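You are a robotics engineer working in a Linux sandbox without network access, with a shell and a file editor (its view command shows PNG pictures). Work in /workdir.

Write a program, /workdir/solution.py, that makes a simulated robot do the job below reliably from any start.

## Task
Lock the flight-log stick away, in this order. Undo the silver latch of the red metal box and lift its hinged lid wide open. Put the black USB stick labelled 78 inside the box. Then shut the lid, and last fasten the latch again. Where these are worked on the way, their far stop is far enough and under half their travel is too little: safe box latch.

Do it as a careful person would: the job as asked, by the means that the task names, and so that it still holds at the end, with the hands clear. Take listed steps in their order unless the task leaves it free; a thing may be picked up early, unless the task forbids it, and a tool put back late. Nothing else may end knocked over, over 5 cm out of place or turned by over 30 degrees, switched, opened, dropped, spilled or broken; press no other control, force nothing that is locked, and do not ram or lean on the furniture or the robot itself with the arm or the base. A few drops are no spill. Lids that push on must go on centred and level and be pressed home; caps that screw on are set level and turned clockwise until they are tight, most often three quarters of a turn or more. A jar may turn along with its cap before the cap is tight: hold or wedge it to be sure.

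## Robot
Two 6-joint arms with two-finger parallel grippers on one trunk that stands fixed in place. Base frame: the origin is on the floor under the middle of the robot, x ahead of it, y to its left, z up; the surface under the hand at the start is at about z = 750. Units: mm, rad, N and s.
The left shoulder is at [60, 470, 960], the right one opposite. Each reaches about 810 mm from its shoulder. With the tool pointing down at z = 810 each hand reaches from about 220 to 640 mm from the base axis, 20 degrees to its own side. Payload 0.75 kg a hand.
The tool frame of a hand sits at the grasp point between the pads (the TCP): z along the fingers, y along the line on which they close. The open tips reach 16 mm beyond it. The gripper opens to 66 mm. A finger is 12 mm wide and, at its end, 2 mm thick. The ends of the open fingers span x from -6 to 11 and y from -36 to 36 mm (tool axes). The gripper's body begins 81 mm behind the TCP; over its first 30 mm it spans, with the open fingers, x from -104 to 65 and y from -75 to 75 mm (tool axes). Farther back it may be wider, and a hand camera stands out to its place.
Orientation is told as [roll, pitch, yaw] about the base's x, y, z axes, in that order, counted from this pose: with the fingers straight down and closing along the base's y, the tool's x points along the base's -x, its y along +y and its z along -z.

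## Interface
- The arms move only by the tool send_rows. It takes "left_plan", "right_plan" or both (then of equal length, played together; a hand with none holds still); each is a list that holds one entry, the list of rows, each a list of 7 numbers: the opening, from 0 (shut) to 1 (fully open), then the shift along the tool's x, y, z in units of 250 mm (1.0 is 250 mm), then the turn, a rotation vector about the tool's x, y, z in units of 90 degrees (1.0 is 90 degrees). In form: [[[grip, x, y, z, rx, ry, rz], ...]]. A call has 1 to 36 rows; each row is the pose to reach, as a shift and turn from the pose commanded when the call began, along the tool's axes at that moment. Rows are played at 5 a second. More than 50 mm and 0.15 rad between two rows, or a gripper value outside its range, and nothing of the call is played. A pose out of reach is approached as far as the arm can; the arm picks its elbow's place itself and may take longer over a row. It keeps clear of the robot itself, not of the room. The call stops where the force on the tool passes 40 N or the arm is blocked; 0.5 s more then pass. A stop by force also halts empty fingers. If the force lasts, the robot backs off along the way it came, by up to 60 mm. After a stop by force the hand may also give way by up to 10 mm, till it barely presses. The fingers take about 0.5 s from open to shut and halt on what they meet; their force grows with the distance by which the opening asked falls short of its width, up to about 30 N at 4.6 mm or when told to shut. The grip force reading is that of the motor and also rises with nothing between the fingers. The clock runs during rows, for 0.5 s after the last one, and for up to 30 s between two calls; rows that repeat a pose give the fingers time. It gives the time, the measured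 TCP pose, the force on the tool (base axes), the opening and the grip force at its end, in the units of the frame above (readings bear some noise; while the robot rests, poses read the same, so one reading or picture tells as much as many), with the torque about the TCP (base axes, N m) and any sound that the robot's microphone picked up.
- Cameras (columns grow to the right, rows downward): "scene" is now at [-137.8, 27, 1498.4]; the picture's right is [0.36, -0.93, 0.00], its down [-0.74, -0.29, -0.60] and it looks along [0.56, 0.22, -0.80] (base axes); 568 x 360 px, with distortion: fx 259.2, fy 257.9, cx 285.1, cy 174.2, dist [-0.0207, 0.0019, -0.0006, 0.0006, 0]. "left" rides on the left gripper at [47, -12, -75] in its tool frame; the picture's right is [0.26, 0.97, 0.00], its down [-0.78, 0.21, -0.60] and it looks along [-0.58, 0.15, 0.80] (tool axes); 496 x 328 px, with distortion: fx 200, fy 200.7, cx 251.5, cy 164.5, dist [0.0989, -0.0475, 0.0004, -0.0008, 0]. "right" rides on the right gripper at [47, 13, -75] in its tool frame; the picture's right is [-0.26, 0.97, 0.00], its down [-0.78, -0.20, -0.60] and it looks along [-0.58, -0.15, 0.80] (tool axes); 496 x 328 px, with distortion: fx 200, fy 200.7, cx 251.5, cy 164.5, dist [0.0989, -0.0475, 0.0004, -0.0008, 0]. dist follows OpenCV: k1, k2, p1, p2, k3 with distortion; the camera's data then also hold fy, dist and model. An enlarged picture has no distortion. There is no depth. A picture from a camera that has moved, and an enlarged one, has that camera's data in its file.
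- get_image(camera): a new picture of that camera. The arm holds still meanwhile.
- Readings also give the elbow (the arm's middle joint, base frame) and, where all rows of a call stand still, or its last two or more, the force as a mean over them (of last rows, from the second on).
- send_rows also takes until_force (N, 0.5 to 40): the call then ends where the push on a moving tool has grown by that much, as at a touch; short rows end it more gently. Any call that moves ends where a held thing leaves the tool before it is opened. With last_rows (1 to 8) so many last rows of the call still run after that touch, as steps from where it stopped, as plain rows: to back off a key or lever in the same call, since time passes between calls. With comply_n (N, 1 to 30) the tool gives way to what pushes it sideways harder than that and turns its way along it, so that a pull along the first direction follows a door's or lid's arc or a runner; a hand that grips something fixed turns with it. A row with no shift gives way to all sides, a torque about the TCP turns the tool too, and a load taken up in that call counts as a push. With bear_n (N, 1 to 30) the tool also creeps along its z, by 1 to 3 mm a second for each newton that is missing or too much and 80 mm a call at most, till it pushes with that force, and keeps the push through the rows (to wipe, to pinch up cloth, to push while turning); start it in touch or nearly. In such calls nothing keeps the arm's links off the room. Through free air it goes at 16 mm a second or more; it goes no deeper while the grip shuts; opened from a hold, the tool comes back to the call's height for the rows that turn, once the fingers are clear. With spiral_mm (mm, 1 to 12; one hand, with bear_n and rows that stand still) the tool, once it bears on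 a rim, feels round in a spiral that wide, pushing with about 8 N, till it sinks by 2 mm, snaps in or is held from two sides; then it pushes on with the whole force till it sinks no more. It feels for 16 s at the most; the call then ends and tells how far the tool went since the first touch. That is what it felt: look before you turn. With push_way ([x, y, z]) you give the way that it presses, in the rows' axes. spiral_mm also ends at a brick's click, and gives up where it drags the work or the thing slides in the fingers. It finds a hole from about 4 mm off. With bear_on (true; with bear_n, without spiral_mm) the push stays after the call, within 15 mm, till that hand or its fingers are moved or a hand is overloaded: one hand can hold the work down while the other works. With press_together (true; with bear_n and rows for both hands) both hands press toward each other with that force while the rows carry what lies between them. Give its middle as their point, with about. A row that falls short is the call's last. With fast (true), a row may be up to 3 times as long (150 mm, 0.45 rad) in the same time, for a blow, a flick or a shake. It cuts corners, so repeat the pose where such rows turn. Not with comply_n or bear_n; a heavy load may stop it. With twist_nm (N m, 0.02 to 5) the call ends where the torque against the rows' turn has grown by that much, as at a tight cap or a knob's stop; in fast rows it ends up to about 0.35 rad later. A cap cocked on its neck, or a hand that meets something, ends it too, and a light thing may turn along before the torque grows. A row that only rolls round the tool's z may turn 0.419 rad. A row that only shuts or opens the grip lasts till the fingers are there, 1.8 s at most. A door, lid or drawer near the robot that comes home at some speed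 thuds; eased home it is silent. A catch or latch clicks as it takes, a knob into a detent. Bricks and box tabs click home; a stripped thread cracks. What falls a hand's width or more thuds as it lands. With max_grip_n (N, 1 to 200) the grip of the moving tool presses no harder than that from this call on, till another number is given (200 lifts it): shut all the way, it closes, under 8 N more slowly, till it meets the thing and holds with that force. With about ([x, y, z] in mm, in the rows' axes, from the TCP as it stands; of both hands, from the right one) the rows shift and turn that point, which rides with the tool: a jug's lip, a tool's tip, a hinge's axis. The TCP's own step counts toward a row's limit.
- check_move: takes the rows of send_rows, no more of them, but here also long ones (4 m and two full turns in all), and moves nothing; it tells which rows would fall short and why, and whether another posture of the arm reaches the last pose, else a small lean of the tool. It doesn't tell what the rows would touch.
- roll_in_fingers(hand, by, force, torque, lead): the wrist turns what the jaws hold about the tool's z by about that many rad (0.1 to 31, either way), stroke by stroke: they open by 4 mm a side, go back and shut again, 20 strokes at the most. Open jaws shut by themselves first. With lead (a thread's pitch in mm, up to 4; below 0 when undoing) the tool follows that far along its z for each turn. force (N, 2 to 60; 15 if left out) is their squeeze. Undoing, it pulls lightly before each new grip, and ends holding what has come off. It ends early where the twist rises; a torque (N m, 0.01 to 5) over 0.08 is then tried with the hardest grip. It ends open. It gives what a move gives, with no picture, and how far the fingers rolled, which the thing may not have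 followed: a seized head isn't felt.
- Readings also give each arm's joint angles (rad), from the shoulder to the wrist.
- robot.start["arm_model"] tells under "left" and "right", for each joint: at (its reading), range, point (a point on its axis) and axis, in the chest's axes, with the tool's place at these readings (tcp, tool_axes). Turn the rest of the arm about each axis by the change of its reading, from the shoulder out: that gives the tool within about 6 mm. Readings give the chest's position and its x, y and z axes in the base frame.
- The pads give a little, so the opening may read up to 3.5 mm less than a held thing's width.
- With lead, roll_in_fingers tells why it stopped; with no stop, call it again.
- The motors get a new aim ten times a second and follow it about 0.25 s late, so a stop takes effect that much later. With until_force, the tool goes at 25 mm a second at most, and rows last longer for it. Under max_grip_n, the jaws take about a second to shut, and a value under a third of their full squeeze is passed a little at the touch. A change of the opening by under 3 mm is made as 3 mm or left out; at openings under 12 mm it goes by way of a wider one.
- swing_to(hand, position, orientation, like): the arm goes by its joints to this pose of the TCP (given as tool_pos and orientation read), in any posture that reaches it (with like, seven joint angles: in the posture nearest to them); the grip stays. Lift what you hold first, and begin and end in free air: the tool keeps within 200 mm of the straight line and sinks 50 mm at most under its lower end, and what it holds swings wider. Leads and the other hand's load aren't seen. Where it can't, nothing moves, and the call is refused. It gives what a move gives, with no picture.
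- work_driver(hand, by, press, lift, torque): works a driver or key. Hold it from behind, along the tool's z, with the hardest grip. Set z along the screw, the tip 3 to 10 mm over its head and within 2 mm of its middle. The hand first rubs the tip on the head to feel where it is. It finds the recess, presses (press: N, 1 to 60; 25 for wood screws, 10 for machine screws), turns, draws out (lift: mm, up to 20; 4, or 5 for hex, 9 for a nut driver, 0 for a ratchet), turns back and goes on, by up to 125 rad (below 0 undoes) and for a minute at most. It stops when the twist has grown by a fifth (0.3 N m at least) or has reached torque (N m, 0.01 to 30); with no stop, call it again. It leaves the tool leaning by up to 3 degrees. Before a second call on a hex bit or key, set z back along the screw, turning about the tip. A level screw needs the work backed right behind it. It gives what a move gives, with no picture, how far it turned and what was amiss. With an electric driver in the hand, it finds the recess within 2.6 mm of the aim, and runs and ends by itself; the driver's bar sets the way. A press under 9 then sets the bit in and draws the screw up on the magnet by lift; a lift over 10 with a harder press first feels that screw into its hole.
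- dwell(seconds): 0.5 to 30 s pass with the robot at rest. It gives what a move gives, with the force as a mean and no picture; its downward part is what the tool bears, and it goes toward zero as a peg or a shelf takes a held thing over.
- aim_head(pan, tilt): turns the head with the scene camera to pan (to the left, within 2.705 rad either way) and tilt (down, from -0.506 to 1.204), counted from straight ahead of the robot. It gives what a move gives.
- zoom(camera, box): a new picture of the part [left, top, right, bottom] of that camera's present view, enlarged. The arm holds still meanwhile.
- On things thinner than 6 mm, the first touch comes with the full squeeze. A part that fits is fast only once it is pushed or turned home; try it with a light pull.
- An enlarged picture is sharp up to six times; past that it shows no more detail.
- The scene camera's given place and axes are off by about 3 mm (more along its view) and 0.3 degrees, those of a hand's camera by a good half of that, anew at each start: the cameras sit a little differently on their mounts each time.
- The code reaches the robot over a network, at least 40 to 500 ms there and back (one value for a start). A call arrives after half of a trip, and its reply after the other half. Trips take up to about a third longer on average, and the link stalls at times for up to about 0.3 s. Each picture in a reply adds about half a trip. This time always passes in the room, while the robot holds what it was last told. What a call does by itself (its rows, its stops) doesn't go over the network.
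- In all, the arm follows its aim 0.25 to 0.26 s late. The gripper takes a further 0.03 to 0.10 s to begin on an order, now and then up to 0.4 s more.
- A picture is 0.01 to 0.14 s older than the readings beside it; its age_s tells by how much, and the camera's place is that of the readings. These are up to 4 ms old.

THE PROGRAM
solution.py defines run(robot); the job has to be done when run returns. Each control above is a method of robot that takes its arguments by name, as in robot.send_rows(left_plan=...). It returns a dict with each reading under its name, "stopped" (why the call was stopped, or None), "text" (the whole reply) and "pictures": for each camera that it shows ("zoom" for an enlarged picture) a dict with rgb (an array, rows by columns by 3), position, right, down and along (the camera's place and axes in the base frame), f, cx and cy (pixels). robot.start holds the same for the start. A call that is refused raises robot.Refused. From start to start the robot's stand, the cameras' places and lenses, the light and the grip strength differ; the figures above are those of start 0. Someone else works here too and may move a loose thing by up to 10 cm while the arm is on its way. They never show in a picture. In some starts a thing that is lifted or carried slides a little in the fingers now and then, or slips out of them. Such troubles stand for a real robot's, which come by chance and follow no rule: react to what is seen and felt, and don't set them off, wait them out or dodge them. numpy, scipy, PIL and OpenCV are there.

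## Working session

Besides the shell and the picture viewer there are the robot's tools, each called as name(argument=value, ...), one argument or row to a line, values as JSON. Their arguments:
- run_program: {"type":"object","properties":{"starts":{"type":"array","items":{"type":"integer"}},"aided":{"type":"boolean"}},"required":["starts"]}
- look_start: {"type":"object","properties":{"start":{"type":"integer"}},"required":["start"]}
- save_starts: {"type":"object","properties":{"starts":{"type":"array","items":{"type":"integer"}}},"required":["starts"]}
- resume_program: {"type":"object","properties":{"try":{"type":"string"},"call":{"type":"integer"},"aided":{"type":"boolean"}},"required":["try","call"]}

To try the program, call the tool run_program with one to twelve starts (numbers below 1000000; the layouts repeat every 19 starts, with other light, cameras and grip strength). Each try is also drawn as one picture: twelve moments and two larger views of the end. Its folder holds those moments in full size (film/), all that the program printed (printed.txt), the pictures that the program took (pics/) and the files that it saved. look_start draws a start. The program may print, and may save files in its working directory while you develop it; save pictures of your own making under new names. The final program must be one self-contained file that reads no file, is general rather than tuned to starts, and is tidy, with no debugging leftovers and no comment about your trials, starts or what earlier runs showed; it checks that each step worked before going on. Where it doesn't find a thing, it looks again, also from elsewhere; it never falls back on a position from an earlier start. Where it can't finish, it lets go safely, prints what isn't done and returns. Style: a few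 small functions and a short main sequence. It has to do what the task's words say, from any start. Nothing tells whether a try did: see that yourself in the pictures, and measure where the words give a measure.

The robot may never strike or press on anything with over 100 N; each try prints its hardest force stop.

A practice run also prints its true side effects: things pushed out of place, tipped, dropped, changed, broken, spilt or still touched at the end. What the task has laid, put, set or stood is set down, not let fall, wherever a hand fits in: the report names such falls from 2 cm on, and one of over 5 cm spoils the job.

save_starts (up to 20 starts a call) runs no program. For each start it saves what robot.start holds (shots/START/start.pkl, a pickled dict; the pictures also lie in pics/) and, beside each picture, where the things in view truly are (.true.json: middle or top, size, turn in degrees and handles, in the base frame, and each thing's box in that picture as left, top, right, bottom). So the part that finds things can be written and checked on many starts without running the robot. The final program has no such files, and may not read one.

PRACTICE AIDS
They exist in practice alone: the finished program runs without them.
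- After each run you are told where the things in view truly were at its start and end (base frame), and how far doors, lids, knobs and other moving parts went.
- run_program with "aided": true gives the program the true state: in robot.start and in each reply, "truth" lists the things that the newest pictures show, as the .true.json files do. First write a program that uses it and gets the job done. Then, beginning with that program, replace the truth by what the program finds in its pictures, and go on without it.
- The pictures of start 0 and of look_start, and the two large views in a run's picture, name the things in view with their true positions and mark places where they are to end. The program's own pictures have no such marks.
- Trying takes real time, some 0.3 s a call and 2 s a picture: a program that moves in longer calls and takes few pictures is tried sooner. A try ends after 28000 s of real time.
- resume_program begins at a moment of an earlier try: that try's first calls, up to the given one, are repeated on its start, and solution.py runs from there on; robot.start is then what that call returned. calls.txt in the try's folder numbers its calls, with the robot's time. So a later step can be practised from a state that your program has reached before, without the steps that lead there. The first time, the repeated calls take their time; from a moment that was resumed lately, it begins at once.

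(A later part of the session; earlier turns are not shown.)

run_program(
  starts=[3,4,6,10,14,16,19,20],
  aided=true,
)

```text
start 3: the program ran to its end; ended at 222 s after 163 calls; force stops 0; side effects: none; picture: runs/032_start3/film.png
truly, at the start (base frame, mm): safe box latch middle [277.0, 80.0, 861.0], turned to 0.0 degrees (shut 0.0, open 90.0); safe box lid middle [368.0, 170.0, 853.0], turned to -0.0 degrees (shut 0.0, open 100.0); usb stick middle [594.0, -155.0, 758.0], turned -4.0 degrees; battery safe box middle [359.0, 170.0, 802.0], turned -90.0 degrees; propeller nut middle [409.0, -53.0, 907.0], turned -90.0 degrees; aisle side propeller middle [601.0, -540.0, 870.0], turned -90.0 degrees; aisle side small motor middle [607.0, -556.0, 857.0], turned to 0.0 degrees (shut 0.0, open 360.0)
truly, at the end (base frame, mm): safe box latch middle [278.0, 76.0, 861.0], turned to -0.0 degrees (shut 0.0, open 90.0); safe box lid middle [368.0, 168.0, 853.0], turned to -0.0 degrees (shut 0.0, open 100.0); microfibre cloth middle [353.0, 598.0, 753.0], its own corners [[239.0, 694.0, 753.0], [254.0, 490.0, 753.0], [460.0, 505.0, 753.0], [444.0, 709.0, 754.0]], 100% lying open; battery safe box middle [359.0, 168.0, 802.0], turned -89.0 degrees; aisle side propeller middle [601.0, -540.0, 870.0], turned -90.0 degrees; aisle side small motor middle [607.0, -556.0, 857.0], turned to 0.0 degrees (shut 0.0, open 360.0)
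truly, parts that move: safe box latch turns from 0 (shut) to 90 (open) degrees: 0 at the start, 0 to 90 on the way, -0 at the end; safe box lid turns from 0 (shut) to 100 (open) degrees: -0 at the start, -0 to 100 on the way, -0 at the end; aisle side small motor turns from 0 (shut) to 360 (open) degrees: 0 at the start, 0 to 0 on the way, 0 at the end; aisle side heavy motor turns from 0 (shut) to 360 (open) degrees: -0 at the start, -0 to -0 on the way, -0 at the end; outer heavy motor turns from 0 (shut) to 360 (open) degrees: -0 at the start, -0 to -0 on the way, -0 at the end; inner whip aerial turns from 0 (shut) to 75 (open) degrees: -0 at the start, -0 to -0 on the way, -0 at the end; outer whip aerial turns from 0 (shut) to 75 (open) degrees: -0 at the start, -0 to -0 on the way, -0 at the end; inner heavy motor turns from 0 (shut) to 360 (open) degrees: -0 at the start, -0 to -0 on the way, -0 at the end

start 4: the program ran to its end; ended at 245 s after 158 calls; force stops 0; side effects: none; picture: runs/032_start4/film.png
truly, at the start (base frame, mm): safe box latch middle [227.0, 130.0, 861.0], turned to 0.0 degrees (shut 0.0, open 90.0); safe box lid middle [318.0, 220.0, 853.0], turned to -0.0 degrees (shut 0.0, open 100.0); usb stick middle [544.0, -105.0, 758.0], turned -4.0 degrees; aisle side propeller middle [551.0, -490.0, 870.0], turned -90.0 degrees; aisle side small motor middle [557.0, -506.0, 857.0], turned to 0.0 degrees (shut 0.0, open 360.0); battery safe box middle [309.0, 220.0, 802.0], turned -90.0 degrees
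truly, at the end (base frame, mm): safe box latch middle [229.0, 131.0, 861.0], turned to -0.0 degrees (shut 0.0, open 90.0); safe box lid middle [320.0, 221.0, 853.0], turned to -0.0 degrees (shut 0.0, open 100.0); aisle side propeller middle [551.0, -490.0, 870.0], turned -90.0 degrees; aisle side small motor middle [557.0, -506.0, 857.0], turned to 0.0 degrees (shut 0.0, open 360.0); battery safe box middle [311.0, 221.0, 802.0], turned -90.0 degrees; microfibre cloth middle [303.0, 648.0, 753.0], its own corners [[189.0, 744.0, 753.0], [204.0, 540.0, 753.0], [410.0, 555.0, 753.0], [394.0, 759.0, 754.0]], 100% lying open; blue parts tray middle [495.0, 370.0, 759.0], turned -90.0 degrees
truly, parts that move: safe box latch turns from 0 (shut) to 90 (open) degrees: 0 at the start, 0 to 90 on the way, -0 at the end; safe box lid turns from 0 (shut) to 100 (open) degrees: -0 at the start, -0 to 100 on the way, -0 at the end; aisle side small motor turns from 0 (shut) to 360 (open) degrees: 0 at the start, 0 to 0 on the way, 0 at the end; aisle side heavy motor turns from 0 (shut) to 360 (open) degrees: -0 at the start, -0 to -0 on the way, -0 at the end; outer heavy motor turns from 0 (shut) to 360 (open) degrees: -0 at the start, -0 to -0 on the way, -0 at the end; inner whip aerial turns from 0 (shut) to 75 (open) degrees: -0 at the start, -0 to -0 on the way, -0 at the end; outer whip aerial turns from 0 (shut) to 75 (open) degrees: -0 at the start, -0 to -0 on the way, -0 at the end; inner heavy motor turns from 0 (shut) to 360 (open) degrees: -0 at the start, -0 to -0 on the way, -0 at the end

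start 6: the program ran to its end; ended at 275 s after 161 calls; force stops 0; side effects: none; picture: runs/032_start6/film.png
truly, at the start (base frame, mm): safe box latch middle [277.0, 80.0, 861.0], turned to 0.0 degrees (shut 0.0, open 90.0); safe box lid middle [368.0, 170.0, 853.0], turned to -0.0 degrees (shut 0.0, open 100.0); usb stick middle [594.0, -155.0, 758.0], turned -4.0 degrees; battery safe box middle [359.0, 170.0, 802.0], turned -90.0 degrees; propeller nut middle [409.0, -53.0, 907.0], turned -90.0 degrees; aisle side heavy motor middle [409.0, -53.0, 860.0], turned to -0.0 degrees (shut 0.0, open 360.0); aisle side propeller middle [601.0, -540.0, 870.0], turned -90.0 degrees; aisle side small motor middle [607.0, -556.0, 857.0], turned to 0.0 degrees (shut 0.0, open 360.0); yellow parts tray middle [545.0, 180.0, 759.0], turned -90.0 degrees
truly, at the end (base frame, mm): safe box latch middle [279.0, 75.0, 861.0], turned to -0.0 degrees (shut 0.0, open 90.0); safe box lid middle [369.0, 166.0, 853.0], turned to -0.0 degrees (shut 0.0, open 100.0); microfibre cloth middle [353.0, 598.0, 753.0], its own corners [[239.0, 694.0, 753.0], [254.0, 490.0, 753.0], [460.0, 505.0, 753.0], [444.0, 709.0, 754.0]], 100% lying open; battery safe box middle [360.0, 166.0, 802.0], turned -89.0 degrees; aisle side propeller middle [601.0, -540.0, 870.0], turned -90.0 degrees; aisle side small motor middle [607.0, -556.0, 857.0], turned to 0.0 degrees (shut 0.0, open 360.0)
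truly, parts that move: safe box latch turns from 0 (shut) to 90 (open) degrees: 0 at the start, 0 to 90 on the way, -0 at the end; safe box lid turns from 0 (shut) to 100 (open) degrees: -0 at the start, -0 to 100 on the way, -0 at the end; aisle side heavy motor turns from 0 (shut) to 360 (open) degrees: -0 at the start, -0 to -0 on the way, -0 at the end; aisle side small motor turns from 0 (shut) to 360 (open) degrees: 0 at the start, 0 to 0 on the way, 0 at the end; outer heavy motor turns from 0 (shut) to 360 (open) degrees: -0 at the start, -0 to -0 on the way, -0 at the end; inner whip aerial turns from 0 (shut) to 75 (open) degrees: -0 at the start, -0 to -0 on the way, -0 at the end; outer whip aerial turns from 0 (shut) to 75 (open) degrees: -0 at the start, -0 to -0 on the way, -0 at the end; inner heavy motor turns from 0 (shut) to 360 (open) degrees: -0 at the start, -0 to -0 on the way, -0 at the end

start 10: the program ran to its end; ended at 227 s after 164 calls; force stops 0; side effects: none; picture: runs/032_start10/film.png
truly, at the start (base frame, mm): safe box latch middle [227.0, 80.0, 861.0], turned to 0.0 degrees (shut 0.0, open 90.0); safe box lid middle [318.0, 170.0, 853.0], turned to -0.0 degrees (shut 0.0, open 100.0); usb stick middle [544.0, -155.0, 758.0], turned -4.0 degrees; battery safe box middle [309.0, 170.0, 802.0], turned -90.0 degrees; propeller nut middle [359.0, -53.0, 907.0], turned -90.0 degrees; aisle side heavy motor middle [359.0, -53.0, 860.0], turned to -0.0 degrees (shut 0.0, open 360.0); aisle side propeller middle [551.0, -540.0, 870.0], turned -90.0 degrees; aisle side small motor middle [557.0, -556.0, 857.0], turned to 0.0 degrees (shut 0.0, open 360.0); yellow parts tray middle [495.0, 180.0, 759.0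], turned -90.0 degrees; blue parts tray middle [495.0, 320.0, 759.0], turned -90.0 degrees
truly, at the end (base frame, mm): safe box latch middle [225.0, 82.0, 861.0], turned to -0.0 degrees (shut 0.0, open 90.0); safe box lid middle [316.0, 172.0, 853.0], turned to -0.0 degrees (shut 0.0, open 100.0); aisle side propeller middle [551.0, -540.0, 870.0], turned -90.0 degrees; aisle side small motor middle [557.0, -556.0, 857.0], turned to 0.0 degrees (shut 0.0, open 360.0); microfibre cloth middle [303.0, 598.0, 753.0], its own corners [[189.0, 694.0, 753.0], [204.0, 490.0, 753.0], [410.0, 505.0, 753.0], [394.0, 709.0, 754.0]], 100% lying open; battery safe box middle [307.0, 172.0, 802.0], turned -90.0 degrees; blue parts tray middle [495.0, 320.0, 759.0], turned -90.0 degrees
truly, parts that move: safe box latch turns from 0 (shut) to 90 (open) degrees: 0 at the start, 0 to 90 on the way, -0 at the end; safe box lid turns from 0 (shut) to 100 (open) degrees: -0 at the start, -0 to 100 on the way, -0 at the end; aisle side heavy motor turns from 0 (shut) to 360 (open) degrees: -0 at the start, -0 to -0 on the way, -0 at the end; aisle side small motor turns from 0 (shut) to 360 (open) degrees: 0 at the start, 0 to 0 on the way, 0 at the end; outer heavy motor turns from 0 (shut) to 360 (open) degrees: -0 at the start, -0 to -0 on the way, -0 at the end; inner whip aerial turns from 0 (shut) to 75 (open) degrees: -0 at the start, -0 to -0 on the way, -0 at the end; outer whip aerial turns from 0 (shut) to 75 (open) degrees: -0 at the start, -0 to -0 on the way, -0 at the end; inner heavy motor turns from 0 (shut) to 360 (open) degrees: -0 at the start, -0 to -0 on the way, -0 at the end

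start 14: the program ran to its end; ended at 248 s after 156 calls; force stops 0; side effects: none; picture: runs/032_start14/film.png
truly, at the start (base frame, mm): safe box latch middle [227.0, 80.0, 861.0], turned to 0.0 degrees (shut 0.0, open 90.0); safe box lid middle [318.0, 170.0, 853.0], turned to -0.0 degrees (shut 0.0, open 100.0); usb stick middle [544.0, -155.0, 758.0], turned -4.0 degrees; battery safe box middle [309.0, 170.0, 802.0], turned -90.0 degrees; propeller nut middle [359.0, -53.0, 907.0], turned -90.0 degrees; aisle side propeller middle [551.0, -540.0, 870.0], turned -90.0 degrees; aisle side small motor middle [557.0, -556.0, 857.0], turned to 0.0 degrees (shut 0.0, open 360.0); frame standoff middle [487.0, 304.0, 755.0], turned -66.0 degrees; blue parts tray middle [495.0, 320.0, 759.0], turned -90.0 degrees; yellow parts tray middle [495.0, 180.0, 759.0], turned -90.0 degrees; frame standoff middle [509.0, 332.0, 755.0], turned -22.0 degrees; aisle side heavy motor middle [359.0, -53.0, 860.0], turned to -0.0 degrees (shut 0.0, open 360.0)
truly, at the end (base frame, mm): safe box latch middle [229.0, 77.0, 861.0], turned to -0.0 degrees (shut 0.0, open 90.0); safe box lid middle [320.0, 168.0, 853.0], turned to -0.0 degrees (shut 0.0, open 100.0); aisle side propeller middle [551.0, -540.0, 870.0], turned -90.0 degrees; aisle side small motor middle [557.0, -556.0, 857.0], turned to 0.0 degrees (shut 0.0, open 360.0); microfibre cloth middle [303.0, 598.0, 753.0], its own corners [[189.0, 694.0, 753.0], [204.0, 490.0, 753.0], [410.0, 505.0, 753.0], [394.0, 709.0, 754.0]], 100% lying open; battery safe box middle [311.0, 168.0, 802.0], turned -90.0 degrees; frame standoff middle [487.0, 304.0, 755.0], turned -66.0 degrees; blue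 parts tray middle [495.0, 320.0, 759.0], turned -90.0 degrees
truly, parts that move: safe box latch turns from 0 (shut) to 90 (open) degrees: 0 at the start, 0 to 90 on the way, -0 at the end; safe box lid turns from 0 (shut) to 100 (open) degrees: -0 at the start, -0 to 100 on the way, -0 at the end; aisle side small motor turns from 0 (shut) to 360 (open) degrees: 0 at the start, 0 to 0 on the way, 0 at the end; aisle side heavy motor turns from 0 (shut) to 360 (open) degrees: -0 at the start, -0 to -0 on the way, -0 at the end; outer heavy motor turns from 0 (shut) to 360 (open) degrees: -0 at the start, -0 to -0 on the way, -0 at the end; inner whip aerial turns from 0 (shut) to 75 (open) degrees: -0 at the start, -0 to -0 on the way, -0 at the end; outer whip aerial turns from 0 (shut) to 75 (open) degrees: -0 at the start, -0 to -0 on the way, -0 at the end; inner heavy motor turns from 0 (shut) to 360 (open) degrees: -0 at the start, -0 to -0 on the way, -0 at the end

start 16: the program ran to its end; ended at 243 s after 155 calls; force stops 0; side effects: none; picture: runs/032_start16/film.png
truly, at the start (base frame, mm): safe box latch middle [227.0, 80.0, 861.0], turned to 0.0 degrees (shut 0.0, open 90.0); safe box lid middle [318.0, 170.0, 853.0], turned to -0.0 degrees (shut 0.0, open 100.0); usb stick middle [544.0, -156.0, 758.0], turned -4.0 degrees; propeller nut middle [359.0, -53.0, 907.0], turned -90.0 degrees; aisle side heavy motor middle [359.0, -53.0, 860.0], turned to -0.0 degrees (shut 0.0, open 360.0); battery safe box middle [310.0, 170.0, 802.0], turned -90.0 degrees; frame standoff middle [479.0, 292.0, 755.0], turned -85.0 degrees; frame standoff middle [481.0, 284.0, 755.0], turned -89.0 degrees; frame standoff middle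 [487.0, 304.0, 755.0], turned -66.0 degrees; blue parts tray middle [495.0, 320.0, 759.0], turned -90.0 degrees; yellow parts tray middle [495.0, 180.0, 759.0], turned -90.0 degrees
truly, at the end (base frame, mm): safe box latch middle [223.0, 85.0, 861.0], turned to -0.0 degrees (shut 0.0, open 90.0); safe box lid middle [316.0, 173.0, 853.0], turned to -0.0 degrees (shut 0.0, open 100.0); aisle side propeller middle [551.0, -540.0, 870.0], turned -90.0 degrees; microfibre cloth middle [303.0, 598.0, 753.0], its own corners [[189.0, 694.0, 753.0], [204.0, 490.0, 753.0], [410.0, 505.0, 753.0], [394.0, 709.0, 754.0]], 100% lying open; aisle side small motor middle [557.0, -556.0, 857.0], turned to 0.0 degrees (shut 0.0, open 360.0); battery safe box middle [307.0, 173.0, 802.0], turned -92.0 degrees
truly, parts that move: safe box latch turns from 0 (shut) to 90 (open) degrees: 0 at the start, 0 to 90 on the way, -0 at the end; safe box lid turns from 0 (shut) to 100 (open) degrees: -0 at the start, -0 to 100 on the way, -0 at the end; aisle side heavy motor turns from 0 (shut) to 360 (open) degrees: -0 at the start, -0 to -0 on the way, -0 at the end; aisle side small motor turns from 0 (shut) to 360 (open) degrees: 0 at the start, 0 to 0 on the way, 0 at the end; outer heavy motor turns from 0 (shut) to 360 (open) degrees: -0 at the start, -0 to -0 on the way, -0 at the end; inner whip aerial turns from 0 (shut) to 75 (open) degrees: -0 at the start, -0 to -0 on the way, -0 at the end; outer whip aerial turns from 0 (shut) to 75 (open) degrees: -0 at the start, -0 to -0 on the way, -0 at the end; inner heavy motor turns from 0 (shut) to 360 (open) degrees: -0 at the start, -0 to -0 on the way, -0 at the end

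start 19: the program ran to its end; ended at 291 s after 205 calls; force stops 0; side effects: none; picture: runs/032_start19/film.png
truly, at the start (base frame, mm): safe box latch middle [277.0, 80.0, 861.0], turned to 0.0 degrees (shut 0.0, open 90.0); safe box lid middle [368.0, 170.0, 853.0], turned to -0.0 degrees (shut 0.0, open 100.0); usb stick middle [594.0, -155.0, 758.0], turned -4.0 degrees; battery safe box middle [359.0, 170.0, 802.0], turned -90.0 degrees; propeller nut middle [409.0, -53.0, 907.0], turned -90.0 degrees; aisle side heavy motor middle [409.0, -53.0, 860.0], turned to -0.0 degrees (shut 0.0, open 360.0); aisle side propeller middle [601.0, -540.0, 870.0], turned -90.0 degrees; aisle side small motor middle [607.0, -556.0, 857.0], turned to 0.0 degrees (shut 0.0, open 360.0)
truly, at the end (base frame, mm): safe box latch middle [279.0, 81.0, 861.0], turned to -0.0 degrees (shut 0.0, open 90.0); safe box lid middle [370.0, 170.0, 853.0], turned to -0.0 degrees (shut 0.0, open 100.0); microfibre cloth middle [353.0, 598.0, 753.0], its own corners [[239.0, 694.0, 753.0], [254.0, 490.0, 753.0], [460.0, 505.0, 753.0], [444.0, 709.0, 754.0]], 100% lying open; battery safe box middle [362.0, 171.0, 802.0], turned -90.0 degrees; aisle side propeller middle [601.0, -540.0, 870.0], turned -90.0 degrees; aisle side small motor middle [607.0, -556.0, 857.0], turned to 0.0 degrees (shut 0.0, open 360.0)
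truly, parts that move: safe box latch turns from 0 (shut) to 90 (open) degrees: 0 at the start, 0 to 90 on the way, -0 at the end; safe box lid turns from 0 (shut) to 100 (open) degrees: -0 at the start, -0 to 100 on the way, -0 at the end; aisle side heavy motor turns from 0 (shut) to 360 (open) degrees: -0 at the start, -0 to -0 on the way, -0 at the end; aisle side small motor turns from 0 (shut) to 360 (open) degrees: 0 at the start, 0 to 0 on the way, 0 at the end; outer heavy motor turns from 0 (shut) to 360 (open) degrees: -0 at the start, -0 to -0 on the way, -0 at the end; inner whip aerial turns from 0 (shut) to 75 (open) degrees: -0 at the start, -0 to -0 on the way, -0 at the end; outer whip aerial turns from 0 (shut) to 75 (open) degrees: -0 at the start, -0 to -0 on the way, -0 at the end; inner heavy motor turns from 0 (shut) to 360 (open) degrees: -0 at the start, -0 to -0 on the way, 0 at the end

start 20: the program ran to its end; ended at 264 s after 166 calls; force stops 0; side effects: none; picture: runs/032_start20/film.png
truly, at the start (base frame, mm): safe box latch middle [227.0, 130.0, 861.0], turned to 0.0 degrees (shut 0.0, open 90.0); safe box lid middle [318.0, 220.0, 853.0], turned to -0.0 degrees (shut 0.0, open 100.0); usb stick middle [544.0, -105.0, 758.0], turned -4.0 degrees; battery safe box middle [309.0, 220.0, 802.0], turned -90.0 degrees; aisle side propeller middle [551.0, -490.0, 870.0], turned -90.0 degrees; aisle side small motor middle [557.0, -506.0, 857.0], turned to 0.0 degrees (shut 0.0, open 360.0); propeller nut middle [359.0, -3.0, 907.0], turned -90.0 degrees; blue parts tray middle [495.0, 370.0, 759.0], turned -90.0 degrees; yellow parts tray middle [495.0, 230.0, 759.0], turned -90.0 degrees; aisle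 side heavy motor middle [359.0, -3.0, 860.0], turned to -0.0 degrees (shut 0.0, open 360.0)
truly, at the end (base frame, mm): safe box latch middle [227.0, 133.0, 861.0], turned to -0.0 degrees (shut 0.0, open 90.0); safe box lid middle [320.0, 222.0, 853.0], turned to -0.0 degrees (shut 0.0, open 100.0); battery safe box middle [311.0, 222.0, 802.0], turned -91.0 degrees; aisle side propeller middle [551.0, -490.0, 870.0], turned -90.0 degrees; aisle side small motor middle [557.0, -506.0, 857.0], turned to 0.0 degrees (shut 0.0, open 360.0); microfibre cloth middle [303.0, 648.0, 753.0], its own corners [[189.0, 744.0, 753.0], [204.0, 540.0, 753.0], [410.0, 555.0, 753.0], [394.0, 759.0, 754.0]], 100% lying open; blue parts tray middle [495.0, 370.0, 759.0], turned -90.0 degrees
truly, parts that move: safe box latch turns from 0 (shut) to 90 (open) degrees: 0 at the start, 0 to 90 on the way, -0 at the end; safe box lid turns from 0 (shut) to 100 (open) degrees: -0 at the start, -0 to 100 on the way, -0 at the end; aisle side small motor turns from 0 (shut) to 360 (open) degrees: 0 at the start, 0 to 0 on the way, 0 at the end; aisle side heavy motor turns from 0 (shut) to 360 (open) degrees: -0 at the start, -0 to -0 on the way, -0 at the end; outer heavy motor turns from 0 (shut) to 360 (open) degrees: -0 at the start, -0 to -0 on the way, -0 at the end; inner whip aerial turns from 0 (shut) to 75 (open) degrees: -0 at the start, -0 to -0 on the way, -0 at the end; outer whip aerial turns from 0 (shut) to 75 (open) degrees: -0 at the start, -0 to -0 on the way, -0 at the end; inner heavy motor turns from 0 (shut) to 360 (open) degrees: -0 at the start, -0 to -0 on the way, -0 at the end
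```

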